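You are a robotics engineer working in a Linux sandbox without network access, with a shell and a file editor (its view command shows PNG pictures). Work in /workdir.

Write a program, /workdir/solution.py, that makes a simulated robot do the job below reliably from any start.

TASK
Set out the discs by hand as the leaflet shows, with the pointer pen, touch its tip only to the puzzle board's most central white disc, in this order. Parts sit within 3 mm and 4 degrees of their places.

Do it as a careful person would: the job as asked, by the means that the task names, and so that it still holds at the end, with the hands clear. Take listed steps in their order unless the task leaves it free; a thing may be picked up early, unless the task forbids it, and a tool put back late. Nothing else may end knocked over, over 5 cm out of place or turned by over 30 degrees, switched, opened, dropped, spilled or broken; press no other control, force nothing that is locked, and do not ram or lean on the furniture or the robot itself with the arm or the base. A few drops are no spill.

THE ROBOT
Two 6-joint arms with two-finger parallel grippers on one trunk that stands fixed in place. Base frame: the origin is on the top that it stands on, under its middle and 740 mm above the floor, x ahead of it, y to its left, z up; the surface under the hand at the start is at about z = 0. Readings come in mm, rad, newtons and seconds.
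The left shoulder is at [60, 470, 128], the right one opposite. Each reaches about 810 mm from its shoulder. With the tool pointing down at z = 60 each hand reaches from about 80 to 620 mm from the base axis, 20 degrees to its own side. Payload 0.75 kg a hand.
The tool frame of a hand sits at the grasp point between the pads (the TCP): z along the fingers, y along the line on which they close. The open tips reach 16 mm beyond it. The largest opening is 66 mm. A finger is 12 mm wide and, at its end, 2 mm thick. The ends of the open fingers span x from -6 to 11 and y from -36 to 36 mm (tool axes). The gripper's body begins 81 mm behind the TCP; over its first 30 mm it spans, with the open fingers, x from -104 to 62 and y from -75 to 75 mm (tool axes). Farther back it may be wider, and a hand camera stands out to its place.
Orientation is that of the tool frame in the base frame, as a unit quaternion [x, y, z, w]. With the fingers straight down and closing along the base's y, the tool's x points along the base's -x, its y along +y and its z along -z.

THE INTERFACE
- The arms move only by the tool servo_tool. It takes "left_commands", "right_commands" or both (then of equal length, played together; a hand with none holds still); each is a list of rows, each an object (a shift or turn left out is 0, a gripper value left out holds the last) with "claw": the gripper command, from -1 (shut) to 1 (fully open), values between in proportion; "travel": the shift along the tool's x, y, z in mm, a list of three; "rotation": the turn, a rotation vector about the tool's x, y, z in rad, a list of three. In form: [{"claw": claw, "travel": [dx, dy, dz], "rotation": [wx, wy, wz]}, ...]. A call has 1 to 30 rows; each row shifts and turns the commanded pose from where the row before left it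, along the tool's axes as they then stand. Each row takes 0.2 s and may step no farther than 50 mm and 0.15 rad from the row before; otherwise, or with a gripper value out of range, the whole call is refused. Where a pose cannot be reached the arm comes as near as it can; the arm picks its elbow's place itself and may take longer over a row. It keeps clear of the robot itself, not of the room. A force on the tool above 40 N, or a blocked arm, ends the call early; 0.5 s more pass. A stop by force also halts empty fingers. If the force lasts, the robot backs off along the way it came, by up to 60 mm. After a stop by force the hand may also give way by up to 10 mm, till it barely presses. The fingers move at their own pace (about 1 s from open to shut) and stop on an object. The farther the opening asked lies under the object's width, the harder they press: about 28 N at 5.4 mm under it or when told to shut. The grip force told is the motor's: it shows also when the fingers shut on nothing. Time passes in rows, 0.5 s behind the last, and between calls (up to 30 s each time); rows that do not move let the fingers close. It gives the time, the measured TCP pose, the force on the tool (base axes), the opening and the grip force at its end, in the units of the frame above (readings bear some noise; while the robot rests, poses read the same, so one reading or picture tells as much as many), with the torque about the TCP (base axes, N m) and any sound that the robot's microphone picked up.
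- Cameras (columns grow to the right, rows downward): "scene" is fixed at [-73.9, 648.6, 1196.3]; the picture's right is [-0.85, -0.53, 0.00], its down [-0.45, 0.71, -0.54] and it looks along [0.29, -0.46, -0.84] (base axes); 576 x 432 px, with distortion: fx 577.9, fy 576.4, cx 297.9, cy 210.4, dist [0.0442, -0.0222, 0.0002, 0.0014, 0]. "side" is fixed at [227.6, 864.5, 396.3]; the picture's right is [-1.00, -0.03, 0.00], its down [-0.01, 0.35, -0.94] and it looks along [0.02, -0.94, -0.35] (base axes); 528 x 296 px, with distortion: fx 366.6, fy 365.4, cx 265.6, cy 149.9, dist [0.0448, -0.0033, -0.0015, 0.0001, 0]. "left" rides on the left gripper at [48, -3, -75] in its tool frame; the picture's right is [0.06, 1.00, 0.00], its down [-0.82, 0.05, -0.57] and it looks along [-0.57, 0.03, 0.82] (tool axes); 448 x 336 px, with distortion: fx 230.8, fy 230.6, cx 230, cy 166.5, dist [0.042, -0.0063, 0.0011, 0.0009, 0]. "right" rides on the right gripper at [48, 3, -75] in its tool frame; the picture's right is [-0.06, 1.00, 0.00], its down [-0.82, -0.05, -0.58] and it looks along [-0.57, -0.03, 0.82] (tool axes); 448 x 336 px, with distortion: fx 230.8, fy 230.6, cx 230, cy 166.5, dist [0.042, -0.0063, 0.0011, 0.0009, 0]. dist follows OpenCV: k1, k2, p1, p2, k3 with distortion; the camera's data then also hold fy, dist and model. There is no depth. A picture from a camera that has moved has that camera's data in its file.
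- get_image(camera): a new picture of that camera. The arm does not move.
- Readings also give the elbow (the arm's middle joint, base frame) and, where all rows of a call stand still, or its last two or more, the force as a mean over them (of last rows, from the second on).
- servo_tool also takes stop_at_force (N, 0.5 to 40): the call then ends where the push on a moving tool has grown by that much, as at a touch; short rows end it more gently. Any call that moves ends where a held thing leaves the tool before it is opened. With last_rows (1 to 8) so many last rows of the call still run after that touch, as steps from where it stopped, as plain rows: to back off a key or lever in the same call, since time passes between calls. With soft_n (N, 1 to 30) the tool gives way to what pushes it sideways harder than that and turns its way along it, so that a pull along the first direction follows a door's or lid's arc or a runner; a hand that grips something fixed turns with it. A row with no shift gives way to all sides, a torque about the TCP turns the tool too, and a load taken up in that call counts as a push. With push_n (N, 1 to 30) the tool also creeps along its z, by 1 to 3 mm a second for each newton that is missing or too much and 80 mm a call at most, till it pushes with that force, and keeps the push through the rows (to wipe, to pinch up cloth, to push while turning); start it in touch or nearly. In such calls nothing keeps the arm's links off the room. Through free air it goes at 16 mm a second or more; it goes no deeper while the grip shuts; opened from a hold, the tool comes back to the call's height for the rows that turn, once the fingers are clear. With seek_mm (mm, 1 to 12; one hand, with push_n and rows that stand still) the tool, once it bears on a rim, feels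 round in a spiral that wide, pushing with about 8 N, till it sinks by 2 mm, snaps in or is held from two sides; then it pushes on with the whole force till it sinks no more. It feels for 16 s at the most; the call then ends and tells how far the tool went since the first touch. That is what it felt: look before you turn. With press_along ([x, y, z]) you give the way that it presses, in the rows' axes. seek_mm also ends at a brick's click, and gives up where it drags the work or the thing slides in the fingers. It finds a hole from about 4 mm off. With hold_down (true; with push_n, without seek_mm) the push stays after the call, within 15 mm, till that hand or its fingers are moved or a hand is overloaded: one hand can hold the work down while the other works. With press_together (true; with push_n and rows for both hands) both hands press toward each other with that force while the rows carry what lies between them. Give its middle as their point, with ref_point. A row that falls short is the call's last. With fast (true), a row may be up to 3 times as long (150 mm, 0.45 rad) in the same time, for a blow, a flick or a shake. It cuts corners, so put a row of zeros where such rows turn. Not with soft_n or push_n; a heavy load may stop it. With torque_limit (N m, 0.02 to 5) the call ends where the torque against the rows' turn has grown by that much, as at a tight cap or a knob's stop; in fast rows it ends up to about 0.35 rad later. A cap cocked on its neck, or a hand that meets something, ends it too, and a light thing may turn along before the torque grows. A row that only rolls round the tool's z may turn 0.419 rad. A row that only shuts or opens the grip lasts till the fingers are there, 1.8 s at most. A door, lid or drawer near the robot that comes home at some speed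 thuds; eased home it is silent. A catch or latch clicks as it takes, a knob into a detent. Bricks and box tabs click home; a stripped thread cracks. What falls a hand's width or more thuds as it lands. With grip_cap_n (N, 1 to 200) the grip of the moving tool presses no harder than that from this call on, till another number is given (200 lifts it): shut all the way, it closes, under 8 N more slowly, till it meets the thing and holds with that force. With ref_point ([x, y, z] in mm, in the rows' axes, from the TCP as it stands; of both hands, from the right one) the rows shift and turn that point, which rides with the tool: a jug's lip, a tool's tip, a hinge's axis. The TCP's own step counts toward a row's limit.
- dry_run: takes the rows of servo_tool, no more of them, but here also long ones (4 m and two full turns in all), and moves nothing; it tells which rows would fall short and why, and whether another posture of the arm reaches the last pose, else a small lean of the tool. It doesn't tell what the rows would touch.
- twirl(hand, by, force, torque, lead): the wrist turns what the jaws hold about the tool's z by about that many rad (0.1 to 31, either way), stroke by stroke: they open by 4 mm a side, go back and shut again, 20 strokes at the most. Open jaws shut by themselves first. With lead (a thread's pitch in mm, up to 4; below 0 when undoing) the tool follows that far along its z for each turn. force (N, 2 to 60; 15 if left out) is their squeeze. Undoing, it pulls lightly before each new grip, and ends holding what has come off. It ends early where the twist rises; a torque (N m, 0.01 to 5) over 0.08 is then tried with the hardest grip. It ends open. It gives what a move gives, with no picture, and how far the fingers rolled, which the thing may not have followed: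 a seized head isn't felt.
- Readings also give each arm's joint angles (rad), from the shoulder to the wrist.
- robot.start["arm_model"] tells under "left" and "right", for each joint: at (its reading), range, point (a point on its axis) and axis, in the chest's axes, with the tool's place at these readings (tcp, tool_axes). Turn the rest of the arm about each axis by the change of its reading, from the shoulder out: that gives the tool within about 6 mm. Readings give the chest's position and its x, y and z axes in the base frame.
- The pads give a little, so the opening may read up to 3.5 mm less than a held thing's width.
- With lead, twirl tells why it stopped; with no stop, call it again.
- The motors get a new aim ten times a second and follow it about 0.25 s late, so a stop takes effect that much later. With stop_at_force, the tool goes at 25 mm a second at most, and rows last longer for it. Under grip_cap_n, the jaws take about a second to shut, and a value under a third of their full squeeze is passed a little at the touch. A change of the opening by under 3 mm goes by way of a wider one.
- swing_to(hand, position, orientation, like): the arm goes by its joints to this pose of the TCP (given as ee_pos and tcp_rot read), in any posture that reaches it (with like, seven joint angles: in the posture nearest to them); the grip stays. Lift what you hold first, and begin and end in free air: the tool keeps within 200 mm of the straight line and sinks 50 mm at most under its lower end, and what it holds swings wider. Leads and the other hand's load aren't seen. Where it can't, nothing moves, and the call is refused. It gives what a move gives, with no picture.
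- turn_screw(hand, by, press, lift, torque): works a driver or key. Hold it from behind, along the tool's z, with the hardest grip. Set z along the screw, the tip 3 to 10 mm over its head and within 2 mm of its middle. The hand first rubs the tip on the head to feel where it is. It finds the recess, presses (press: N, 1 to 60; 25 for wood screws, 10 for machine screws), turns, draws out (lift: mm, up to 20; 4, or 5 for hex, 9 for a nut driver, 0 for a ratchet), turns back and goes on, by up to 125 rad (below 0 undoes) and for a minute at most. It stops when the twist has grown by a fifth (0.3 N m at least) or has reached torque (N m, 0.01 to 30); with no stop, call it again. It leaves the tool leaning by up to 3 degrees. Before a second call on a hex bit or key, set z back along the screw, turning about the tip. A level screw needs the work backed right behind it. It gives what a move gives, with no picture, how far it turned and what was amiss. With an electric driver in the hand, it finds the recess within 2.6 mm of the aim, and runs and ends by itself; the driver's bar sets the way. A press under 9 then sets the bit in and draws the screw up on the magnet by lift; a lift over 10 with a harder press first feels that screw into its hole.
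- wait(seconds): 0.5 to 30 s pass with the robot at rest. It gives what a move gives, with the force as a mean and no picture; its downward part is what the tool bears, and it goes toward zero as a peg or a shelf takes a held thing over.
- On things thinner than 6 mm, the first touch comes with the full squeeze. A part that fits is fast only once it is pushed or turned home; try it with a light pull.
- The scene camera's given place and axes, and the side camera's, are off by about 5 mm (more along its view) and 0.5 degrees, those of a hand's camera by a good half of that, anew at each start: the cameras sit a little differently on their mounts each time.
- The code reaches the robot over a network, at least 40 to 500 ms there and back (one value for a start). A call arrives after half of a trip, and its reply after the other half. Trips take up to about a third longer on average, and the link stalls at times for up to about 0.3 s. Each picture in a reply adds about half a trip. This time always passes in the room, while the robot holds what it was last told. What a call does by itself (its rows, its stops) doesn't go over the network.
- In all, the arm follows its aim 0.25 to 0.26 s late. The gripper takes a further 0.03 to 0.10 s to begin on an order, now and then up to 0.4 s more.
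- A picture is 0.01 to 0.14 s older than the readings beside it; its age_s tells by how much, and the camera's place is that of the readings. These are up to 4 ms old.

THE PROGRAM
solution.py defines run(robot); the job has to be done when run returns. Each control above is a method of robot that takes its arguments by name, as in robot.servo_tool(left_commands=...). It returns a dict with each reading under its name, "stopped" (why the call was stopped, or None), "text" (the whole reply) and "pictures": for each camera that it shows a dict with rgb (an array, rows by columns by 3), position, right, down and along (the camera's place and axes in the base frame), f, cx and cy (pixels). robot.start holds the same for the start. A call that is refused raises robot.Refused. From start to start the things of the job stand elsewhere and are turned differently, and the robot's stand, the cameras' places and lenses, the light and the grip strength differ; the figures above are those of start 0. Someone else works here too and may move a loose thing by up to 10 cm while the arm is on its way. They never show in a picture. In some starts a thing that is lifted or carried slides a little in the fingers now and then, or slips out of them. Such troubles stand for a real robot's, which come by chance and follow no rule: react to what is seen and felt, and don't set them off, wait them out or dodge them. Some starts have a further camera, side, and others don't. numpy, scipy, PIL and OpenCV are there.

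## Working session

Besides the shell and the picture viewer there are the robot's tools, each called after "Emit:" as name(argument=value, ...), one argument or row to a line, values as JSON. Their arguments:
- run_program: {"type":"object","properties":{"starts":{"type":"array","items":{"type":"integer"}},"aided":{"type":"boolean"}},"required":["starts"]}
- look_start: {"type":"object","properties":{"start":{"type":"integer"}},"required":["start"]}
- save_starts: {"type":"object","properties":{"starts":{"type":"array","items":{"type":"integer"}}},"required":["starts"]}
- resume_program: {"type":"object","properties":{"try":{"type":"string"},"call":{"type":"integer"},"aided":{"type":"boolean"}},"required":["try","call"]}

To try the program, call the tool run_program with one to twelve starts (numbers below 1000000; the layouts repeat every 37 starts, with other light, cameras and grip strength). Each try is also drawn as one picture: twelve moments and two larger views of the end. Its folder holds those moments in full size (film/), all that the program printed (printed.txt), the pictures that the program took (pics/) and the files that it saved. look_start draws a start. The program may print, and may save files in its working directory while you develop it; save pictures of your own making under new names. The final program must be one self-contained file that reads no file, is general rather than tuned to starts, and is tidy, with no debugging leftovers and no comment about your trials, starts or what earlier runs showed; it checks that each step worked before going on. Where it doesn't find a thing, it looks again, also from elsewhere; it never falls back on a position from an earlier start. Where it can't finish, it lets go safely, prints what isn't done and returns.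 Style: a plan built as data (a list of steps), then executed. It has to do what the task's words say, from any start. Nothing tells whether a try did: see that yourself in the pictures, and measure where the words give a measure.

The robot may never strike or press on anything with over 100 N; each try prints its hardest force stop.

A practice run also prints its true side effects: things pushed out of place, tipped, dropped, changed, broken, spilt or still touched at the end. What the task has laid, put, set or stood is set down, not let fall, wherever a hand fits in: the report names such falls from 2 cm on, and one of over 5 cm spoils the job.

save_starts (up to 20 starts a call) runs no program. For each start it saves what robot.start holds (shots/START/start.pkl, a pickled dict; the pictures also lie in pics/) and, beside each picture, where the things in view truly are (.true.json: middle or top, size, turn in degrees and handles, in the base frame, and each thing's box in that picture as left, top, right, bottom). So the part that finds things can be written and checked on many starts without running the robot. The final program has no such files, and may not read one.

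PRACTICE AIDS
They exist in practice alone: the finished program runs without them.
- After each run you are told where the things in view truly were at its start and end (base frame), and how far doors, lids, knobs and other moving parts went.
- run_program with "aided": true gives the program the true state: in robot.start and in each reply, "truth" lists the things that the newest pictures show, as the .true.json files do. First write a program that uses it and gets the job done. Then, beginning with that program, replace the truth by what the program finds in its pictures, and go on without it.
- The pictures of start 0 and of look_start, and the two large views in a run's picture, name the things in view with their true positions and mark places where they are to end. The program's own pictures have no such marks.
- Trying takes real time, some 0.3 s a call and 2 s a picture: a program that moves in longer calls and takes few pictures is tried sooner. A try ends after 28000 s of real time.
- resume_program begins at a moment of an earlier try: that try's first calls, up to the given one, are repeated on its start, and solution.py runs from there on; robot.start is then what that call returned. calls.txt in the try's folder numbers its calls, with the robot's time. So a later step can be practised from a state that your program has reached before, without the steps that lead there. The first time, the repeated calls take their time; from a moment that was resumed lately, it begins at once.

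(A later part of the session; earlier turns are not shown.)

```bash
cd /workdir && ls && wc -l src/*.py && cat build.sh && cat src/g_job.py
```

```text
build.sh
pics
runs
shots
solution.py
src
start0
tmp
  381 src/a_base.py
  153 src/b_disc.py
   70 src/c_leaf.py
   36 src/d_kin.py
  353 src/e_arm.py
  255 src/f_table.py
  377 src/g_job.py
   56 src/z_debug.py
 1681 total
#!/bin/bash
cd /workdir
if [ "$1" = final ]; then cat src/[a-x]_*.py > solution.py; else cat src/[a-z]_*.py > solution.py; fi
cat src/[a-x]_*.py > tmp/lib.py
python3 -c "import ast;ast.parse(open('solution.py').read())" && wc -l solution.py


# ---------------------------------------------------------------- the job

Transfer = namedtuple("Transfer", "strain lean pick_heading place_heading dip arm cell")


class Job(Table):
    """The handwork. A step that raises Trouble can be begun anew after recover()."""

    PICK_OPENING, RELEASE_OPENING, PEN_OPENING = 58.0, 48.0, 50.0
    HOVER, STAGES = 36.0, (27, 19, 13, 8)
    ENTRY_TILT, RELEASE_TILT = 13 * DEG, 4 * DEG
    PEN_GRIP = hand_pose((0, 0, 8), 0, -3 * DEG) @ shift(0, 0, 16)
    HOLE_DEPTH, PEN_LEVER = BLOCK_TOP - HOLE_FLOOR, 100.0

    def measure_load(self, arm, view, shape, slides, spread):
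        """Renews the load's pose in the hand from a view, since it may have slid."""
        arm.check_hold()
        guesses = [view.hand @ arm.load.held @ slide for slide in slides]
        pose, quality = best_fit([view], shape, guesses, spread)
        note('held', dg(untwist(inv(view.hand @ arm.load.held) @ pose))[:5], quality)
        if quality > 0.4:
            arm.load.held = inv(view.hand) @ pose

    # ---- discs

    def grip_pose(self, disc, heading, lean):
        """Holds a disc by the ends of the pads, so that its lower part is free to enter a pocket."""
        height = max(disc.at[2] + 1.0, (BOARD_TOP + 5.5) * self.over_board(disc.at)) + 4 * abs(np.sin(lean))
        return hand_pose((*disc.at[:2], height), heading, lean) @ shift(0, 0, 4)

    def entry_pose(self, arm, held, cell, heading, tilt, ahead=0.0, height=0.0):
        """The pose of a hand that holds a disc with its underside over a pocket.

        The tilt and the shift ahead lie in the arm's plane, so that its waist can keep still.
        """
        mouth = shift(*apply(self.board, cell_point(cell)))
        level = mouth @ turn("z", heading) @ shift(0, 0, DISC_HEIGHT / 2) @ inv(held)
        plane = mouth @ turn("z", arm.plane(level))
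        return plane @ shift(ahead * np.sign(tilt), 0, height) @ turn("y", tilt) @ inv(plane) @ level

    def transfers(self, arm, disc, cell):
        """The ways in which this arm could take a disc to a cell."""
        support = "board" if self.over_board(disc.at) else "table"
        at_disc = self.space(arm, self.PICK_OPENING, (disc, support, "table"))
        at_cell = self.space(arm, self.RELEASE_OPENING, (disc, "board", "table"))
        rolls = np.arange(-165, 166, 15) * DEG
        to_disc, to_cell = arm.stance(disc.pose)[0], arm.stance(self.cell_pose(cell))[0]
        for lean in np.array([-20, -10, 0, 10, 20, 28, 35]) * DEG:
            held = inv(hand_pose((0, 0, 1), 0, lean) @ shift(0, 0, 4))
            placing, *entry = min((at_cell.strain([self.entry_pose(arm, held, cell, to_cell + roll, dip * tilt)
                                                   for tilt in (self.ENTRY_TILT, self.RELEASE_TILT)], self.HOVER),
                                   to_cell + roll, dip)
                                  for roll in rolls[np.abs(np.cos(rolls)) > 0.6] for dip in (1, -1)
                                  if lean + dip * self.ENTRY_TILT * np.cos(roll) > -25 * DEG)
            for heading in to_disc + rolls:
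                strain = placing + at_disc.strain([self.grip_pose(disc, heading, lean)], self.HOVER)
                if strain < np.inf:
                    yield Transfer(strain + 12 * lean ** 2 + arm.distance(disc.at) / 150, lean, heading, *entry, arm, cell)

    def loose(self, colour):
        return [disc for disc in self.discs if disc.colour == colour]

    def choose_disc(self, cell):
        """The disc for this cell under the sharing-out that asks least reach of the arms."""
        colour = self.pattern[cell]
        cells = [each for each in self.pattern if self.pattern[each] == colour and each not in self.filled]
        self.search(lambda: len(self.loose(colour)) >= len(cells))
        discs = self.loose(colour)
        if not discs:
            raise Trouble(f"no loose {colour} disc is to be seen")
        cells = sorted(cells, key=lambda each: each != cell)[:len(discs)]

        def effort(disc, target):
            way = norm(disc.at - target)
            return self.nearest_arm(disc.at).distance(target) ** 2 + 10 * way if way > 30 else -1e7

        efforts = [[effort(disc, self.cell_pose(each)[:3, 3]) for disc in discs] for each in cells]
        return discs[linear_sum_assignment(efforts)[1][0]]

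    def choose_transfer(self, disc, cell):
        """Straight to the cell if an arm can do that, else to the nearest spare pocket on the way."""
        spare = sorted((each for each in ALL_CELLS if each not in self.pattern),
                       key=lambda each: norm(cell_point(each) - cell_point(cell))
                       + 0.8 * norm(self.cell_pose(each)[:3, 3] - disc.at))
        for target in [cell] + spare[:8]:
            plans = [plan for arm in self.arms for plan in self.transfers(arm, disc, target)]
            for plan in sorted(plans, key=lambda each: each.strain):
                if plan.arm.may_come_down(self.grip_pose(disc, plan.pick_heading, plan.lean)):
                    return plan
        raise Trouble("no arm can take the disc there")

    def pick(self, disc, plan):
        arm = plan.arm
        self.make_way(arm)
        self.travel(arm, raised(self.grip_pose(disc, plan.pick_heading, plan.lean), self.HOVER), self.PICK_OPENING)
        pose, quality = self.fit_disc([arm.look()], disc)
        note('see', pose[:3, 3] - disc.at, quality)
        self.discs.remove(disc)
        self.last_seen = disc.at
        if quality < 0.4:
            raise Trouble("the disc is no longer where it lay")
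        grip = self.grip_pose(Disc(disc.colour, pose), plan.pick_heading, plan.lean)
        arm.descend(grip, (26, 16), 3.0)
        arm.descend(grip, (8, 4, 0.7), 2.0)
        arm.grasp(disc.colour, shift(*pose[:3, 3]) @ turn("z", plan.pick_heading))
        arm.move(raised(grip, self.HOVER))
        arm.check_hold()

    def place(self, plan):
        """Dips the disc's edge into the pocket, slides it to the wall, levels it and lets go."""
        arm, load = plan.arm, plan.arm.load

        def hand(tilt, ahead, height):
            return self.entry_pose(arm, load.held, plan.cell, plan.place_heading, plan.dip * tilt, ahead, height)

        view = self.look_over_board(arm, hand(self.ENTRY_TILT, -5, self.HOVER))
        slides = [shift(ahead, 0, 0) @ turn("y", tilt) for ahead in (0, -7, 7) for tilt in (0, -0.35, 0.35)]
        self.measure_load(arm, view, DISCS[load.thing], slides, (5, 0.5, 3, 0.02, 0.2, 0))
        arm.descend(hand(self.ENTRY_TILT, -5, 0), self.STAGES, 1.0)
        arm.check_hold()
        arm.follow([hand(self.ENTRY_TILT, -5, height) for height in np.linspace(5, -3, 4)])
        arm.follow([hand(self.ENTRY_TILT, ahead, -3) for ahead in np.linspace(-3.5, 2, 4)])
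        arm.follow([hand(tilt, 1.5, -5) for tilt in np.linspace(self.ENTRY_TILT, self.RELEASE_TILT, 5)])
        note('level', apply(turn('z', -arm.plane(arm.pose)), (arm.pose @ load.held - self.cell_pose(plan.cell))[:3, 3]))
        arm.load = None
        arm.follow([hand(self.RELEASE_TILT, 0, -3)] * 2, self.RELEASE_OPENING)
        arm.move(raised(arm.goal, self.HOVER + 6))
        self.discs.append(Disc(load.thing, self.cell_pose(plan.cell)))

    def note_seated(self, cell, views):
        """Counts a cell as filled if at least two of the views show a disc of its colour down in its pocket."""
        seat = Disc(self.pattern[cell], self.cell_pose(cell))
        views = [view for view in views if share_shown(view, seat.at, DISC_RADIUS) > 0.4]
        if len(views) > 1:
            pose, quality = self.fit_disc(views, seat)
            offset = pose[:3, 3] - seat.at
            note('seat', offset, quality)
            if quality > 0.6 and norm(offset[:2]) < 2.6 and offset[2] < 1.3:
                self.discs = [disc for disc in self.discs if norm(disc.at - seat.at) > 10]
                self.filled.add(cell)

    def inspect(self, arm, cell, hover):
        """Looks at a cell from both sides of a pose close over it."""
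        space = self.space(arm, FULL_OPENING)
        poses = [hover @ shift(0, side, 0) for side in (-50, 50, 0, -25, 25)]
        poses = sorted(poses, key=lambda pose: space.gap(pose) < Space.ROOM)[:2]
        views = [self.anchored(self.look_from(arm, pose)) for pose in poses]
        self.note_seated(cell, views)
        self.note_discs(views)

    def set_disc(self, cell):
        disc = self.choose_disc(cell)
        if not self.over_board(disc.at):
            self.review(disc.at)
            self.last_seen = disc.at
            disc = self.choose_disc(cell)
        plan = self.choose_transfer(disc, cell)
        arm = plan.arm
        note('\n' + cell_name(plan.cell), arm.name, plan.strain, np.degrees([plan.lean, plan.pick_heading - arm.stance(disc.pose)[0], plan.place_heading - arm.stance(self.cell_pose(cell))[0]]), plan.dip, round(arm.distance(self.cell_pose(cell)[:3, 3])))
        self.pick(disc, plan)
        self.place(plan)
        self.inspect(arm, cell, arm.goal)
        if cell not in self.filled:
            self.last_seen = self.cell_pose(plan.cell)[:3, 3]
            raise arm.snag("has not yet seated the disc")

    def check_discs(self):
        """Looks over the whole pattern, and sets anew what no longer sits in its pocket."""
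        middle = np.mean([self.cell_pose(cell)[:3, 3] for cell in self.pattern], 0)
        self.discs += [Disc(self.pattern[cell], self.cell_pose(cell)) for cell in self.filled]
        self.filled.clear()
        note('\ncheck')
        arm = self.nearest_arm(middle)
        views = self.looks(arm, self.around(arm, middle, 0, 140, 15, (-90, -30, 30, 90)))
        views = [self.anchored(view) for view in views]
        for cell in self.pattern:
            self.note_seated(cell, views)
        for cell in set(self.pattern) - self.filled:
            point = self.cell_pose(cell)[:3, 3]
            arm = self.nearest_arm(point)
            self.inspect(arm, cell, arm.within_reach(self.around(arm, point, 0, 60, -12, [0])[0]))
        for cell in sorted(set(self.pattern) - self.filled, key=lambda each: self.pattern[each] == "black"):
            self.set_disc(cell)

    # ---- the pen

    def pen_home(self):
        """The pose of the pen when it stands upright in its block, up to quarter turns."""
        return shift(*self.block[:2, 3], HOLE_FLOOR + PEN_TIP) @ turn("z", bearing(self.block[:3, 0]))

    def look_at_block(self, arm, pose):
        """A view from a pose over the block, which has to stand where it stood."""
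        view, self.last_seen = self.look_from(arm, pose), self.block[:3, 3]
        self.note_block([view])
        if self.block is None or norm(self.block[:3, 3] - self.last_seen) > 15:
            raise Trouble("the pen's block is no longer where it stood")
        return view

    def standing_pen(self, view):
        """How far the place where the pen is gripped leans away from the middle of its block."""
        guesses = [self.pen_home() @ twist((x, y, 0, -y / self.PEN_LEVER, x / self.PEN_LEVER, 0))
                   for x, y in itertools.product((0, -5, 5, -11, 11), repeat=2)]
        pose, quality = best_fit([view], PEN, guesses, (3, 3, 0.5, 0.02, 0.02, 0.06))
        note('pen', dg(untwist(inv(self.pen_home()) @ pose)), quality)
        if quality < 0.45:
            raise Trouble("the pen does not stand in its block")
        return (pose - self.pen_home())[:3, 3] * (1, 1, 0)

    def pen_holder(self):
        """The arm that holds the pen, which is taken from its block if none does."""
        return next((arm for arm in self.arms if arm.load), None) or self.take_pen()

    def take_pen(self):
        self.find_block()
        arm = self.nearest_arm(self.block[:3, 3])
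        space = self.space(arm, self.PEN_OPENING, ["pen"])
        pen = min((self.pen_home() @ quarter for quarter in QUARTERS),
                  key=lambda each: space.strain([each @ self.PEN_GRIP], self.HOLE_DEPTH + 28))
        note('\npen')
        ahead, aside, _ = self.standing_pen(self.look_at_block(arm, raised(pen @ self.PEN_GRIP, 55))) @ pen[:3, :3]
        pen = turned_like(self.pen_home(), pen) @ shift(ahead, aside / 4, 0) @ turn("y", ahead / self.PEN_LEVER)
        grip = pen @ self.PEN_GRIP
        arm.set_opening(self.PEN_OPENING)
        arm.descend(grip, (46, 38), 4.0)
        arm.descend(grip, (30, 24, 16, 8, 3, 0), 2.0)
        arm.grasp("pen", pen)
        arm.move(pen @ shift(0, 0, self.HOLE_DEPTH + 25) @ self.PEN_GRIP, stride=10)
        arm.check_hold()
        return arm

    def pointing(self, arm, point):
        """The pen's easiest pose with its tip at a point, slanted no more than the reach asks."""
        outward, space = arm.stance(shift(*point))[0], self.space(arm, arm.opening)
        poses = [shift(*point) @ turn("z", outward) @ turn("y", -slant) @ turn("z", roll) @ shift(0, 0, PEN_TIP)
                 for slant in np.arange(0, 41, 4) * DEG for roll in np.arange(-90, 91, 30) * DEG]
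        return min(poses, key=lambda pose: space.strain([raised(arm.load.hand_for(pose), 20)], 20) - 20 * pose[2, 2])

    def measure_pen(self, arm):
        """Measures the held pen and the board, over a cell with no white disc near it."""
        whites = np.array([cell for cell in self.pattern if self.pattern[cell] == "white"])
        inner = [cell for cell in ALL_CELLS if 0 < min(cell) and max(cell) < CELLS - 1]
        inner.sort(key=lambda cell: (norm(whites - cell, axis=1).min() < 1.9, arm.distance(self.cell_pose(cell)[:3, 3])))
        point = self.cell_pose(inner[self.attempt])[:3, 3] + UP * (self.HOVER + 5)
        view = self.look_over_board(arm, arm.load.hand_for(self.pointing(arm, point)))
        slides = [shift(ahead, 0, -down) @ turn("y", tilt) for ahead, down in ((0, 0), (2, 0), (0, 4), (0, 8), (0, 14))
                  for tilt in (0, -0.07, 0.07, -0.15, 0.15, -0.24, 0.24)]
        self.measure_load(arm, view, HELD_PEN, slides, (1.5, 0.5, 0.8, 0.02, 0.07, 0.01))

    def point_at(self, cell):
        """Touches the middle of a disc with the pen's tip."""
        arm = self.pen_holder()
        note('\npoint')
        self.measure_pen(arm)
        pen = self.pointing(arm, self.cell_pose(cell)[:3, 3] + UP * DISC_HEIGHT / 2)
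        note('slant', np.degrees(np.arccos(pen[2, 2])))
        touch = arm.load.hand_for(pen)
        self.travel(arm, raised(touch, self.HOVER + 5))
        arm.descend(touch, (32, 24, 18, 12), 2.5)
        height = arm.touch_down(touch[2, 3], 2.0, 15) - touch[2, 3]
        note('touch', height)
        arm.load.held = arm.load.held @ shift(0, 0, -height / pen[2, 2])
        arm.move(raised(touch, height + self.HOVER))
        arm.check_hold()

    def return_pen(self):
        arm = self.pen_holder()
        load = arm.load

        def hand(height):
            nudge = shift(*ring(4)[self.attempt % 4] * 2 * (self.attempt > 1) + UP * height)
            return load.hand_for(turned_like(self.pen_home(), load.origin) @ nudge)

        note('\nback')
        self.find_block()
        self.measure_pen(arm)
        self.look_at_block(arm, hand(self.HOLE_DEPTH + 30))
        arm.descend(hand(self.HOLE_DEPTH), (23, 17, 12, 8), 1.2)
        arm.descend(hand(12), (38, 32, 22, 14, 7, 0), 3.0)
        note('floor', arm.touch_down(hand(0)[2, 3], 3.0, 8) - hand(0)[2, 3])
        arm.release(self.PEN_OPENING)
        arm.move(raised(arm.goal, 55), stride=10)
        self.standing_pen(self.look_at_block(arm, arm.goal))

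    # ---- getting clear

    def recover(self):
        """Lifts the hands clear of what they met, and puts a held disc back where it came from."""
        for arm in self.arms:
            if arm.load and not arm.holds():
                arm.load, self.last_seen = None, arm.pose[:3, 3]
            by_pen = self.block is not None and norm((arm.pose - self.block)[:2, 3]) < 25
            rise = (190 if by_pen else BOARD_TOP + self.HOVER) - arm.pose[2, 3]
            with suppress(Trouble):
                if rise > 0:
                    arm.move(arm.within_reach(raised(arm.pose, rise)), stride=10)
            arm.reset_command()
            if arm.load and arm.load.thing != "pen":
                with suppress(Trouble):
                    self.travel(arm, raised(arm.load.hand_for(arm.load.origin), 20))
                self.set_down(arm)

    def set_down(self, arm):
        """Lowers the load until it rests, lets go and lifts the hand away."""
        with suppress(Trouble):
            arm.touch_down(0, 4.0, 0)
        with suppress(Trouble):
            arm.release(arm.load.width + 14)
            arm.move(raised(arm.goal, self.HOVER + 10))
        self.last_seen = arm.pose[:3, 3]

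    def give_up(self):
        for arm in self.arms:
            with suppress(Trouble):
                if arm.load:
                    self.return_pen()
            if arm.load:
                self.set_down(arm)
        with suppress(Trouble):
            self.make_way()


# ---------------------------------------------------------------- the plan

Step = namedtuple("Step", "aim action")
ATTEMPTS = 7


def plan_looking(job):
    plan = [Step("find the board", job.find_board)]
    for arm in job.arms:
        plan += [Step(f"calibrate the {arm.name} arm", partial(job.calibrate, arm)),
                 Step(f"look over the {arm.name} side", partial(job.survey, arm))]
    return plan + [Step("find the board's red stripe", job.find_stripe),
                   Step("read the leaflet", job.read_leaflet),
                   Step("find the pen", job.find_block)]


def plan_handwork(job):
    """The white discs, then the black ones, as in the leaflet; then the pen."""
    whites, blacks = ([cell for cell in job.pattern if job.pattern[cell] == colour] for colour in ("white", "black"))
    central = min(whites, key=lambda cell: norm(cell_point(cell)))
    plan = [Step(f"set a {job.pattern[cell]} disc on {cell_name(cell)}", partial(job.set_disc, cell))
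            for cell in whites + blacks]
    return plan + [Step("check the pattern", job.check_discs),
                   Step("take the pen", job.pen_holder),
                   Step(f"touch the white disc on {cell_name(central)}", partial(job.point_at, central)),
                   Step("put the pen back", job.return_pen),
                   Step("take the hands away", job.make_way)]


def execute(job, plan):
    """Runs the steps in turn, each until it has worked; gives the aims of those left undone."""
    for index, step in enumerate(plan):
        for attempt in range(ATTEMPTS):
            job.attempt = attempt
            try:
                step.action()
                break
            except (Trouble, job.robot.Refused) as trouble:
                print(f"Trying to {step.aim}: {trouble}.")
                job.recover()
        else:
            job.give_up()
            return [each.aim for each in plan[index:]]
    return []


def run(robot):
    job = Job(robot)
    undone = execute(job, plan_looking(job))
    if undone:
        undone += ["set out the discs", "touch the most central white disc with the pen"]
    else:
        undone = execute(job, plan_handwork(job))
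    print("Not done: " + "; ".join(undone) + "." if undone else "Done.")
```

```bash
cd /workdir && cat src/e_arm.py
```

```text
def hand_pose(point, heading, lean=0.0):
    """Fingers down with the camera facing the heading; a lean brings the camera over the tips."""
    return shift(*point) @ turn("z", heading) @ turn("y", np.pi + lean)


def tool_step(start, end):
    """The shift and turn of the tool that take its fingertips from one pose to another."""
    return untwist(shift(*FINGERTIPS) @ inv(start) @ end @ inv(shift(*FINGERTIPS)))


def as_rows(steps, opening=None):
    claw = {} if opening is None else {"claw": min(2 * float(opening) / FULL_OPENING - 1, 1)}
    return [{"travel": step[:3].tolist(), "rotation": step[3:].tolist(), **claw} for step in steps]


class Load:
    """What a hand holds, where that came from and its pose in the hand."""

    def __init__(self, thing, origin, hand):
        self.thing, self.origin, self.held = thing, origin, inv(hand) @ origin
        self.held[1, 3] = 0
        # Its width between the fingers, the point that must meet an opening exactly, and balls that fill it.
        if thing == "pen":
            self.width, self.lead = 2 * PEN_HALF[0], UP * (PEN_END - 2 * PEN_HALF[2])
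            self.balls = np.c_[np.linspace(4 - PEN_TIP, 0, 9)[:, None] * UP, [9] * 9]
        else:
            self.width, self.lead = 2 * DISC_RADIUS, np.zeros(3)
            self.balls = np.c_[ring(8) * 14, [7] * 8]

    def hand_for(self, pose):
        return pose @ inv(self.held)


class Arm:
    """One arm. Its poses are those of the fingertips, corrected by the calibration."""

    # Likely errors of the six joints, of the hand on the wrist and of the arm's foot.
    ERRORS = np.r_[[4 * DEG] * 6, [1.0] * 3, [0.4 * DEG] * 3, 12, 12, 3, 0.3 * DEG, 0.3 * DEG, 1.5 * DEG]
    # Friction holds each moving joint at least this far behind its command.
    DRAG = np.array([4, 9, 8, 4, 3, 0]) / 1000
    SQUEEZE = 12.0

    def __init__(self, robot, name):
        self.robot, self.name, self.reply = robot, name, robot.start
        self.linkage = Linkage(robot.start["arm_model"][name], robot.start["chest position"])
        self.side = np.sign(self.linkage.shoulder[1])
        self.offsets, self.flange, self.foot = np.zeros(6), np.eye(4), np.eye(4)
        self.command, self.goal, self.trim = self.reading(), self.reading(), np.zeros(3)
        self.wanted, self.sense = self.linkage.joints(self.command), np.zeros(6)
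        self.mount = self.told_mount = inv(self.reading()) @ View(robot.start["pictures"][name]).camera
        self.load, self.snags = None, []

    @property
    def opening(self):
        return self.reply[f"{self.name}_opening"]

    @property
    def push(self):
        return self.reply[f"{self.name}_ft_force"][2]

    @property
    def shoulder(self):
        return apply(self.foot, self.linkage.shoulder)

    @property
    def pose(self):
        return self.corrected(self.linkage.joints(self.reading()))

    def reading(self):
        tool = shift(*self.reply[f"{self.name}_ee_pos"])
        tool[:3, :3] = Rotation.from_quat(self.reply[f"{self.name}_tcp_rot"]).as_matrix()
        return tool @ shift(*FINGERTIPS)

    def corrected(self, joints):
        return self.foot @ self.linkage.frames(joints + self.offsets)[2] @ self.flange

    def joints(self, pose):
        return self.linkage.joints(inv(self.foot) @ pose @ inv(self.flange)) - self.offsets

    def plane(self, pose):
        """The bearing of the upright plane in which the arm lies at this pose."""
        return bearing(self.foot[:3, 0]) + (self.joints(pose) + self.offsets)[0]

    def distance(self, point):
        return norm((point - self.shoulder)[:2])

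    def stance(self, pose):
        """A pose as (bearing, distance, height, roll, lean, bank) about the shoulder."""
        outward = bearing(pose[:3, 3] - self.shoulder)
        angles = Rotation.from_matrix((turn("z", -outward) @ pose @ turn("y", np.pi))[:3, :3]).as_euler("ZYX")
        return np.r_[outward, self.distance(pose[:3, 3]), pose[2, 3], angles]

    def pose_at(self, outward, distance, height, roll=0.0, lean=0.0, bank=0.0):
        point = self.shoulder * (1, 1, 0) + toward(outward) * distance + UP * height
        return hand_pose(point, outward + roll, lean) @ turn("x", -bank)

    def within_reach(self, pose):
        """The pose, drawn in toward the shoulder as far as needed."""
        stance = self.stance(pose)
        while stance[1] > 300 and self.joints(self.pose_at(*stance))[2] < 0.45:
            stance[1] -= 10
        return self.pose_at(*stance)

    def between(self, start, end, stride=25.0):
        """Poses one row apart that lead round the shoulder from one pose to another."""
        first, last = self.stance(start), self.stance(end)
        change = last - first
        length = norm(change[:3] * (max(first[1], last[1]), 1, 1))
        angle = abs(change[0] + change[3]) + norm(change[4:])
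        count = int(max(length / stride, angle / 0.13)) + 1
        return [self.pose_at(*stance) for stance in np.linspace(first, last, count + 1)[1:]]

    def may_come_down(self, pose):
        """Whether the robot, which keeps wide of its own feet, lets the hand come down to a pose."""
        stance = self.stance(pose) - (0, 3, 0, 0, 0, 0)
        if stance[1] > 260:
            return True
        aims = [self.linkage.frames(self.joints(raised(self.pose_at(*stance), height)))[2] for height in (200, 36, 18, 0)]
        rows = as_rows(map(tool_step, [self.command] + aims, aims))
        return "fall short" not in self.robot.dry_run(**{f"{self.name}_commands": rows})["text"]

    def send(self, steps, opening):
        """Plays steps (shift and turn) as rows; the opening holds from the first row on."""
        rows = as_rows(steps, opening)
        for first in range(0, len(rows), 30):
            self.reply = self.robot.servo_tool(**{f"{self.name}_commands": rows[first:first + 30]})
            if self.reply["stopped"] or "out of reach" in self.reply["text"]:
                self.command, self.goal, self.trim = self.reading(), self.pose, np.zeros(3)
                raise self.snag(f"was stopped ({self.reply['stopped'] or 'out of reach'})")

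    def follow(self, poses, opening=None):
        """Moves through the poses, one row each where a row can go that far."""
        steps = []
        for pose in poses:
            wanted = self.joints(shift(*self.trim) @ pose)
            self.wanted, self.sense = wanted, np.clip(self.sense + (wanted - self.wanted) / 0.001, -1, 1)
            aim = self.linkage.frames(wanted + self.sense * self.DRAG)[2]
            parts = np.inf
            while parts > 1:
                step = tool_step(self.command, aim)
                parts = int(max(norm(step[:3]) / 48, norm(step[3:]) / 0.145)) + 1
                steps.append(step / parts)
                self.command = self.command @ inv(shift(*FINGERTIPS)) @ twist(steps[-1]) @ shift(*FINGERTIPS)
            self.goal = pose
        self.send(steps, opening)

    def snag(self, what):
        """Notes a pose to be shunned from now on."""
        self.snags.append(self.goal)
        return Trouble(f"the {self.name} hand {what}")

    def reset_command(self):
        """Aims the arm at the pose where it stands, since a stop leaves its command unknown."""
        command, goal = self.reading(), self.pose
        position, orientation, joints = (self.reply[f"{self.name}_{each}"]
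                                         for each in ("ee_pos", "tcp_rot", "joint angles"))
        with suppress(self.robot.Refused):
            self.reply = self.robot.swing_to(hand=self.name, position=position, orientation=orientation, like=joints)
            self.command, self.goal, self.trim = command, goal, np.zeros(3)

    def move(self, pose, opening=None, stride=25.0):
        self.follow(self.between(self.goal, pose, stride), opening)

    def descend(self, pose, heights, tolerance):
        """Comes down over a pose in stages, trimming away the joints' lag after each.

        The lag changes with the direction of travel, so a miss is mended by coming down anew.
        """
        lead = apply(self.load.held, self.load.lead) if self.load else np.zeros(3)
        for _ in range(3):
            for height in heights:
                sinking = self.goal[2, 3] > pose[2, 3] + height
                self.move(raised(pose, height), stride=5)
                lag = apply(self.goal, lead) - apply(self.pose, lead)
                if lag[2] < -2.5 and self.push > 8:
                    raise self.snag("has met something")
                self.trim = np.clip(self.trim + 0.8 * lag * sinking, -15, 15)
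            note('d', lag)
            if norm(lag[:2]) < tolerance and lag[2] > -4:
                return
        if norm(lag[:2]) > 3 * tolerance or lag[2] < -8:
            raise self.snag("does not come to its place")

    def touch_down(self, expected, stride, overshoot):
        """Lowers the hand in steps until it stalls and bears a light push; gives its height there.

        Friction can feign a touch, so above the expected height the push has to be plainer.
        """
        free = self.push
        while self.goal[2, 3] > expected - overshoot - 10:
            before = self.pose[2, 3]
            self.follow([raised(self.goal, -stride)])
            height, push = self.pose[2, 3], self.push - free
            note(np.array([height - expected, push]))
            if before - height < 0.6 * stride and push > (3.5 if height < expected + 1.5 else 9):
                return height
        raise Trouble(f"the {self.name} hand feels no touch")

    def set_opening(self, opening):
        self.send(np.zeros((2, 6)), opening)

    def grasp(self, thing, origin):
        """Shuts the fingers on a thing, and opens them again if they meet something of another width."""
        before, load = self.opening, Load(thing, origin, self.pose)
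        self.set_opening(load.width - self.SQUEEZE)
        note('grip', self.opening)
        if not load.width - 4.5 < self.opening < load.width + 2.5:
            self.set_opening(before)
            raise self.snag("has missed its grip")
        self.load = load

    def release(self, opening):
        self.load = None
        self.set_opening(opening)

    def holds(self):
        return self.load is not None and self.opening > self.load.width - self.SQUEEZE + 3

    def check_hold(self):
        if not self.holds():
            raise Trouble(f"the {self.name} hand has lost its hold")

    def look(self):
        self.reply = self.robot.wait(seconds=0.5)
        view = View(self.robot.get_image(camera=self.name)["pictures"][self.name])
        view.joints = self.linkage.joints(view.camera @ inv(self.told_mount))
        self.locate(view)
        return view

    def locate(self, view):
        view.hand = self.corrected(view.joints)
        view.camera = view.hand @ self.mount
        mask_fingers(view, self.mount, self.opening)

    def calibrate(self, views, board):
        """Fits the camera's mount and the arm's errors to views of the board between open fingers."""
        mount = fit_camera_mount(views, self.told_mount)
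        if mount is None:
            raise Trouble(f"the {self.name} camera does not show its fingers")
        self.mount, sightings = mount, []
        for view in views:
            self.locate(view)
            seen = see_board(view, board, leeway=8)
            if seen is not None:
                sightings.append((view.joints, board @ inv(seen) @ view.hand))
        if len(sightings) < 5:
            raise Trouble(f"the {self.name} camera does not show the board's grid")

        def misses(vector):
            errors = vector * self.ERRORS
            self.offsets, self.flange = errors[:6], twist(errors[6:12])
            self.foot = board @ twist(errors[12:]) @ inv(board)
            return np.array([untwist(inv(self.corrected(joints)) @ hand) for joints, hand in sightings])

        noise = np.repeat([0.3, 0.07 * DEG], 3)
        fit = least_squares(lambda vector: np.r_[(misses(vector) / noise).ravel(), vector],
                            np.zeros(len(self.ERRORS)), loss="soft_l1", f_scale=2, ftol=1e-4)
        agreeing = (norm(misses(fit.x)[:, :3], axis=1) < 1.2).sum() >= max(5, len(sightings) - 1)
        misses(fit.x * agreeing)
        self.goal = self.corrected(self.linkage.joints(self.command))
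        if not agreeing:
            raise Trouble(f"the {self.name} camera's views of the board disagree")
        for view in views:
            self.locate(view)


# ---------------------------------------------------------------- keeping clear

class Solid(namedtuple("Solid", "pose half rounding")):
    """A box whose outline is widened by the rounding; with no width it is a cylinder."""

    @classmethod
    def post(cls, point, radius, top):
        return cls(shift(point[0], point[1], 0), (0, 0, top), radius)


def hand_balls(opening):
    """Balls (x, y, z, radius) that fill the hand, from the fingers to the wrist."""
    balls = [(48, 0, -97, 20), (-85, 0, -125, 36), (-45, 0, -150, 28), (0, 0, -145, 45), (0, 0, -200, 45)]
    for sign in (-1, 1):
        balls += [(0, sign * 20, -118, 25), (0, sign * 58, -118, 27)]
        for back in (5, 11, 20, 32, 48, 66, 85):
            radius = 5 + 0.17 * back
            balls.append((0, sign * (opening / 2 + min(0.8 + 0.548 * back, 30) - 0.9 * radius), -back, radius))
    return np.array(balls)


class Space:
    """The room among some solids, for an arm whose hand and load are given as balls."""

    ROOM = 9.0

    def __init__(self, arm, balls, solids):
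        self.arm, self.balls = arm, balls
        self.frames = np.array([inv(solid.pose) for solid in solids])
        self.halves = np.array([solid.half for solid in solids], float)[:, None]
        self.roundings = np.array([solid.rounding for solid in solids], float)[:, None]

    def gap(self, pose):
        """The arm's least distance from the solids; below zero where it cannot take the pose."""
        arm, joints = self.arm, self.arm.joints(pose)
        if arm.linkage.margin(joints) < 0.05:
            return -np.inf
        elbow, wrist, _ = (arm.foot @ frame for frame in arm.linkage.frames(joints + arm.offsets))
        centres = np.r_[apply(pose, self.balls[:, :3]), np.linspace(elbow[:3, 3], wrist[:3, 3], 8)]
        local = centres @ self.frames[:, :3, :3].transpose(0, 2, 1) + self.frames[:, None, :3, 3]
        beyond = np.maximum(np.abs(local) - self.halves, 0)
        gaps = np.hypot(np.maximum(norm(beyond[..., :2], axis=-1) - self.roundings, 0), beyond[..., 2])
        return (gaps - np.r_[self.balls[:, 3], [30] * 8]).min()

    def strain(self, poses, lift):
        """How cramped, stretched, twisted and near a snag the arm is at these poses and so far above them."""
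        poses = poses + [raised(pose, lift) for pose in poses]
        gap = min(map(self.gap, poses))
        if gap < -6:
            return np.inf
        joints = np.array([self.arm.joints(pose) for pose in poses])
        margin = min(map(self.arm.linkage.margin, joints))
        apart = [norm(untwist(inv(snag) @ poses[0]) / np.repeat([60, 0.3], 3)) for snag in self.arm.snags]
        return ((max(14 - gap, 0) / 4) ** 2 + 30 * max(0.25 - margin, 0) ** 2
                + 20 * max(0.9 - joints[:, 2].min(), 0) ** 2 + 0.3 * np.abs(joints[:, [3, 5]]).max(0).sum()
                + 3 * np.exp(-np.square(apart)).sum())

    def route(self, start, end, stay_low):
        """Poses on a short clear way, bent round or over the solids where they are in it."""
        arm = self.arm
        room = min(self.ROOM, self.gap(start) - 1, self.gap(end) - 1)
        first, last = arm.stance(start), arm.stance(end)

        def via(share, rise, stretch=0.0, swing=0.0):
            stance = first + share * (last - first)
            return stance + (swing / stance[1], stretch, rise, 0, 0, 0)

        def effort(stances):
            stances = np.array([first, *stances, last])
            steps = np.diff(toward(stances[:, 0]) * stances[:, 1:2] + UP * stances[:, 2:3], axis=0)
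            return norm(steps, axis=1).sum() + 10 * len(steps) + 3 * stay_low * np.abs(steps[:, 2]).sum()

        detours = [[]]
        for rise in (0, 30, 80, 150, 200):
            detours += [[via(share, rise, stretch, swing)] for share in np.linspace(0, 1, 5)
                        for stretch in range(-280, 161, 40) for swing in (-80, 0, 80)]
            detours += [[via(0, rise, reach - first[1]), via(1, rise, reach - last[1])] for reach in range(200, 561, 40)]
            detours += [[via(early, rise), via(late, rise)] for early, late in ((0, 1), (0, 0.6), (0.4, 1))]
        for stances in sorted(detours, key=effort):
            corners = [start, *(arm.pose_at(*stance) for stance in stances), end]
            if all(self.gap(corner) > room for corner in corners[1:]):
                poses = [pose for leg in zip(corners, corners[1:]) for pose in arm.between(*leg)]
                if all(self.gap(pose) > room for pose in poses):
                    return poses
        raise Trouble(f"the {arm.name} arm has no clear way")
```

```bash
cd /workdir && cat src/f_table.py src/z_debug.py
```

```text
# ---------------------------------------------------------------- what lies where

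class Table:
    """What is known of the table, and the looks and journeys of the arms over it."""

    # Views about the board's middle: beyond it, beside it, height, roll and lean (in degrees).
    BOARD_VIEWS = ((-250, 0, 230, 0, 10), (-90, 0, 200, 50, 0), (-70, -50, 100, 85, 8), (-90, 0, 80, 0, -8),
                   (-60, 50, 100, -85, 0), (30, 0, 95, -160, 22), (-40, 0, 130, -60, 15), (-170, -40, 210, 30, -5))
    # Views over an arm's half of the table: degrees toward the middle, distance, height and lean.
    SURVEY_VIEWS = ((75, 310, 225, 18), (50, 340, 225, 18), (27, 370, 225, 18), (4, 340, 225, 18),
                    (10, 200, 225, 24), (55, 190, 225, 24), (100, 200, 225, 24))
    SEARCH_VIEWS = (tuple((inward, 470, 190, 8) for inward in range(-10, 71, 16))
                    + tuple((inward, 320, 190, 18) for inward in range(-30, 111, 20))
                    + tuple((inward, 190, 190, 24) for inward in range(-40, 141, 36)))

    def __init__(self, robot):
        self.robot = robot
        self.arms = [Arm(robot, "left"), Arm(robot, "right")]
        self.board = self.sheet = self.block = None
        self.views = []
        self.pattern, self.filled, self.discs = {}, set(), []
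        self.attempt, self.last_seen = 0, np.zeros(3)

    def cell_pose(self, cell):
        """The pose of a disc that sits in this cell's pocket."""
        return self.board @ shift(*cell_point(cell) + UP * (DISC_HEIGHT / 2 - POCKET_DEPTH))

    def over_board(self, point, border=0.0):
        return np.abs(apply(inv(self.board), point)[:2]).max() < BOARD_HALF + border

    def nearest_arm(self, point):
        return min(self.arms, key=lambda arm: arm.distance(point))

    def space(self, arm, opening, without=()):
        stand = np.mean([each.shoulder - each.linkage.shoulder for each in self.arms], 0)
        solids = {"table": Solid(np.eye(4), (2000, 2000, 0), 0), "mast foot": Solid.post(stand, 50, 70),
                  "mast": Solid(shift(*stand + 50 * UP) @ turn("y", -20 * DEG), (0, 0, 600), 30)}
        for each, (radius, top) in itertools.product(self.arms, ((95, 20), (80, 80), (68, 160))):
            solids[each, top] = Solid.post(each.shoulder, radius, top)
        if self.board is not None:
            solids["board"] = Solid(raised(self.board, -BOARD_TOP), (BOARD_HALF, BOARD_HALF, BOARD_TOP), 0)
        if self.sheet is not None:
            half = np.array([SHEET_WIDTH / 2, SHEET_LENGTH / 2, 50])
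            solids["leaflet"] = Solid(self.sheet @ shift(0, half[1], -half[2]), half + 10, 0)
        if self.block is not None:
            solids["block"] = Solid(self.block, BLOCK_HALF + 3, 0)
            if not (arm.load and arm.load.thing == "pen"):
                solids["pen"] = Solid.post(self.block[:3, 3], 20, HOLE_FLOOR + PEN_TIP + PEN_END + 8)
        solids.update({disc: Solid(disc.pose, (0, 0, DISC_HEIGHT / 2), DISC_RADIUS) for disc in self.discs})
        solids.update({cell: Solid(self.cell_pose(cell), (0, 0, DISC_HEIGHT / 2), DISC_RADIUS) for cell in self.filled})
        balls = hand_balls(opening)
        if arm.load:
            balls = np.r_[balls, np.c_[apply(arm.load.held, arm.load.balls[:, :3]), arm.load.balls[:, 3]]]
        return Space(arm, balls, [solid for name, solid in solids.items() if name not in without])

    def travel(self, arm, pose, opening=FULL_OPENING):
        """Takes a hand to a pose by a clear way; with a load it stays shut and low."""
        arm.trim = np.zeros(3)
        if arm.load:
            arm.follow(self.space(arm, arm.opening).route(arm.goal, pose, stay_low=True))
            arm.check_hold()
        else:
            arm.follow(self.space(arm, opening).route(arm.goal, pose, stay_low=False), opening)

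    def make_way(self, arm=None):
        """Parks every arm but this one."""
        for other in self.arms:
            rest = other.pose_at(-other.side * 5 * DEG, 210, 240, 0, 20 * DEG)
            if other is not arm and norm((other.goal - rest)[:3, 3]) > 30:
                self.travel(other, rest)

    def look_from(self, arm, pose):
        self.make_way(arm)
        self.travel(arm, arm.within_reach(pose))
        return arm.look()

    def looks(self, arm, poses):
        """Views from those of the poses that the arm can take."""
        space = self.space(arm, FULL_OPENING)
        return (self.look_from(arm, pose) for pose in poses if space.gap(arm.within_reach(pose)) > Space.ROOM)

    def overview(self, arm, inward, distance, height, lean):
        return arm.pose_at(-arm.side * (inward + 3 * self.attempt) * DEG, distance, height, 0, lean * DEG)

    def around(self, arm, point, short, height, lean, sides):
        """Poses side by side that look toward a point from so far short of it."""
        outward, distance = arm.stance(shift(*point))[:2]
        distance = max(distance - short, 180)
        return [arm.pose_at(outward + side / distance, distance, height, 0, lean * DEG) for side in sides]

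    def find_board(self):
        """Finds the board roughly, with the fixed cameras if they show it, else with the hands'."""
        self.make_way()
        names = [name for name in ("scene", "side") if name in self.robot.start["pictures"]]
        fixed = (View(self.robot.get_image(camera=name)["pictures"][name]) for name in names)
        by_hand = (self.look_from(arm, self.overview(arm, 55, 330, 260, 5)) for arm in self.arms)
        views = []
        for view in itertools.chain(fixed, by_hand):
            views.append(view)
            self.board = spot_board(views + [View(self.robot.start["pictures"]["scene"])])
            if self.board is not None:
                return
        raise Trouble("the board is not to be seen")

    def calibrate(self, arm):
        if self.attempt:
            self.find_board()
        outward, distance = arm.stance(self.board)[:2]
        views = [self.look_from(arm, arm.pose_at(outward + arm.side * beside / distance,
                                                 distance + beyond - 10 * self.attempt, height + 12 * self.attempt,
                                                 arm.side * roll * DEG, lean * DEG))
                 for beyond, beside, height, roll, lean in self.BOARD_VIEWS]
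        arm.calibrate(views, self.board)
        self.views += views

    def survey(self, arm):
        views = list(self.looks(arm, [self.overview(arm, *each) for each in self.SURVEY_VIEWS]))
        self.note_discs(views)
        self.note_block(views)
        self.views += views

    def views_over_board(self, headings):
        """The views taken so far, then new ones from over the board's middle."""
        yield from self.views
        for arm in self.arms:
            point = self.board[:3, 3] + (-30, 0, 180 - 15 * self.attempt)
            yield from self.looks(arm, [hand_pose(point, heading * DEG, -8 * DEG) for heading in headings])

    def find_stripe(self):
        samplers = []
        for view in self.views_over_board((0, 90, -90, 180)):
            samplers.append(partial(view.colours_at, self.board))
            side = stripe_side(samplers, 0.14) if len(samplers) >= len(self.views) else None
            if side is not None:
                self.board = self.board @ QUARTERS[side]
                return
        raise Trouble("the board's red stripe is not to be seen")

    def read_leaflet(self):
        """Takes the pattern from the plan view, once a second picture agrees with it."""
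        votes = Counter()
        for view in self.views_over_board((0, 25, -25)):
            for pattern, corners in filter(None, (read_diagram(view, each) for each in find_diagrams(view))):
                votes[pattern] += 1
                sheet = fit_sheet(view, corners)
                if sheet is not None and votes[pattern] > 1:
                    self.pattern, self.sheet = dict(pattern), sheet
                    return
        raise Trouble("the leaflet's plan view is not to be read")

    def find_board_again(self, arm):
        """Finds the board anew from higher up, where it is not as it was."""
        views = list(self.looks(arm, self.around(arm, self.board[:3, 3], 130, 180, 10, (-120, -40, 40, 120))))
        rough = spot_board(views) if views else None
        guess = self.board if rough is None else turned_like(rough, self.board)
        sightings = [seen for seen in (see_board(view, guess, leeway=0) for view in views) if seen is not None]
        for one, other in itertools.combinations(sightings, 2):
            if norm((one - other)[:3, 3]) < 4:
                self.board = one
                return
        raise Trouble("the board is no longer to be seen")

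    def look_over_board(self, arm, pose):
        """Looks from a pose that keeps its place over the board, and renews the board's pose."""
        relative = inv(self.board) @ pose
        self.travel(arm, pose)
        view = arm.look()
        seen = see_board(view, self.board)
        if seen is None:
            self.find_board_again(arm)
            self.travel(arm, self.board @ relative)
            view = arm.look()
            seen = see_board(view, self.board)
        note('board', None if seen is None else dg(untwist(inv(self.board) @ seen)))
        self.board = self.board if seen is None else seen
        return view

    def anchored(self, view):
        """The view, with its camera placed by the board's grid where that shows."""
        seen = see_board(view, self.board)
        if seen is not None:
            view.camera = self.board @ inv(seen) @ view.camera
        return view

    def note_discs(self, views):
        """Brings the list of loose discs in line with what these views show."""
        seated = [self.cell_pose(cell)[:3, 3] for cell in self.filled]
        found, unseen = [], []
        for disc in self.discs + [spot for view in views for spot in spot_discs(view)]:
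            shares = [share_shown(view, disc.at, DISC_RADIUS + 2) for view in views]
            if max(shares, default=0) < 0.7:
                unseen += [disc] * (disc in self.discs)
            elif all(norm(disc.at - point) > 25 for point in seated + [each.at for each in found]):
                pose, quality = self.fit_disc([view for view, share in zip(views, shares) if share > 0.4], disc)
                stayed = disc in self.discs and norm(pose[:3, 3] - disc.at) < 3 and not self.over_board(disc.at)
                if quality > (0.45 if stayed else 0.7):
                    found.append(Disc(disc.colour, pose))
        self.discs = found + [disc for disc in unseen if all(norm(disc.at - each.at) > 35 for each in found)]

    def fit_disc(self, views, disc):
        if not self.over_board(disc.at, DISC_RADIUS):
            return fit_shape(views, DISCS[disc.colour], shift(*disc.at[:2], DISC_HEIGHT / 2), (8, 8, 0.5, 0, 0, 0))
        guess = shift(*disc.at[:2], BOARD_TOP + (DISC_HEIGHT - POCKET_DEPTH) / 2)
        pose, quality = fit_shape(views, DISCS[disc.colour], guess, (8, 8, 3, 0.2, 0.2, 0), (8, 4, 2, 1.2))
        faces_camera = any(unit((view.camera - pose)[:3, 3]) @ pose[:3, 2] > 0.55 for view in views)
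        return pose, quality * faces_camera

    def note_block(self, views):
        """Brings the block's pose in line with what these views show; None where it has gone."""
        def showing(pose):
            return [view for view in views if pose is not None and share_shown(view, pose[:3, 3], 30) > 0.7]

        if self.block is not None and not showing(self.block):
            return
        known, self.block, best = self.block, None, 0.0
        for guess, least in [(known, 0.4)] + [(spot, 0.53) for spot in spot_blocks(views)]:
            if showing(guess):
                pose, quality = fit_shape(showing(guess), BLOCK, guess, (6, 6, 0.5, 0, 0, 0.3), (8, 5, 3, 2))
                if quality > max(least, best):
                    self.block, best = pose, quality
        note('block', None if known is None or self.block is None else (self.block - known)[:2, 3], best)

    def review(self, point):
        """Looks again from above at a point and at the block near it, since things may have been moved."""
        arm = self.nearest_arm(point)
        views = list(self.looks(arm, self.around(arm, point, 0, 200, 18, [0])))
        if self.block is not None and self.nearest_arm(self.block[:3, 3]) is arm:
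            if all(share_shown(view, self.block[:3, 3], 60) < 0.7 for view in views):
                views += self.looks(arm, self.around(arm, self.block[:3, 3], 0, 200, 10, [0]))
            self.last_seen = self.block[:3, 3]
            self.note_block(views)
            self.find_block()
        self.note_discs(views)

    def find_block(self):
        self.search(lambda: self.block is not None)
        if self.block is None:
            raise Trouble("the pen's block is not to be seen")

    def search(self, found):
        """Looks over the table for what is missing, beginning where it was last seen."""
        def views(near):
            for arm in sorted(self.arms, key=lambda each: each.distance(near)):
                poses = sorted((self.overview(arm, *each) for each in self.SEARCH_VIEWS),
                               key=lambda pose: norm(pose[:3, 3] - near))
                yield from self.looks(arm, self.around(arm, near, 0, 225, 18, [0]) + poses)

        remaining = views(self.last_seen)
        while not found() and (view := next(remaining, None)):
            self.note_discs([view])
            note('search', len(self.discs))
            if self.block is None:
                self.note_block([view])


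# ---- development wrapper
import pickle, time, traceback
np.set_printoptions(precision=1, suppress=True, linewidth=200)
def dg(v): return np.r_[v[:3], np.degrees(v[3:])]
LOG = []
NOTES = []
def note(*a):
    NOTES.append(' '.join(f'{x:.2f}' if isinstance(x, float) else '[' + ' '.join(f'{y:.1f}' for y in x) + ']' if isinstance(x, np.ndarray) else str(x) for x in a))
JOBS = []
_look, _follow, _run, _init = Arm.look, Arm.follow, run, Job.__init__
def _caller():
    return '/'.join(f.name for f in traceback.extract_stack()[-7:-2] if f.name not in ('run', '<module>', 'execute', '<listcomp>', 'move', 'retry'))
class Spy:
    def __init__(self, robot):
        self._r = robot; self.start = robot.start; self.Refused = robot.Refused; self.n = 0; self.last = None
    def __getattr__(self, name):
        def call(**k):
            self.n += 1
            self.last = getattr(self._r, name)(**k)
            t = self.last.get('text', '')
            if self.last.get('stopped') or 'sound' in t.lower() or 'thud' in t.lower():
                print(f'  [{self.n}] {_caller()} stopped={self.last.get("stopped")}', [l for l in t.split('\n') if 'sound' in l.lower() or 'thud' in l.lower()])
            if name == 'get_image' and k['camera'] in ('scene', 'side'):
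                LOG.append(dict(kind='fixed', n=self.n, picture=self.last['pictures'][k['camera']], truth=self.last.get('truth')))
            return self.last
        return call
def look(self):
    view = _look(self)
    LOG.append(dict(kind='look', n=self.robot.n, arm=self.name, by=_caller(), picture=self.robot.last['pictures'][self.name], view=view,
                    opening=self.opening, mount=self.mount, truth=self.robot.last.get('truth'), board=JOBS[0].board))
    return view
def follow(self, poses, *a, **k):
    try:
        return _follow(self, poses, *a, **k)
    finally:
        LOG.append(dict(kind='move', n=self.robot.n, arm=self.name, by=_caller(), goal=poses[-1], trim=self.trim.copy(), pose=self.pose, rows=len(poses),
                        reply={k: v for k, v in self.reply.items() if k not in ('pictures', 'arm_model')}, command=self.command, board=JOBS[0].board))
def init(self, robot):
    JOBS.append(self); _init(self, robot)
Arm.look, Arm.follow, Job.__init__ = look, follow, init
def run(robot):
    t0 = time.process_time(); spy = Spy(robot)
    try:
        _run(spy)
    except Exception:
        print('\n'.join(l for l in traceback.format_exc().split('\n') if l.strip(' ~^'))[-420:])
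    for e in LOG:
        if 'view' in e:
            v = e.pop('view'); e.update(camera=v.camera, hand=v.hand, joints=v.joints)
    job = JOBS[0]
    arms = {a.name: dict(offsets=a.offsets, flange=a.flange, foot=a.foot, mount=a.mount, told_mount=a.told_mount) for a in job.arms}
    pickle.dump(dict(start=robot.start, log=LOG, arms=arms, board=job.board), open('log.pkl', 'wb'))
    open('notes.txt', 'w').write(' | '.join(NOTES) + '\n')
    print('calls', spy.n, 'cpu', round(time.process_time() - t0))
```

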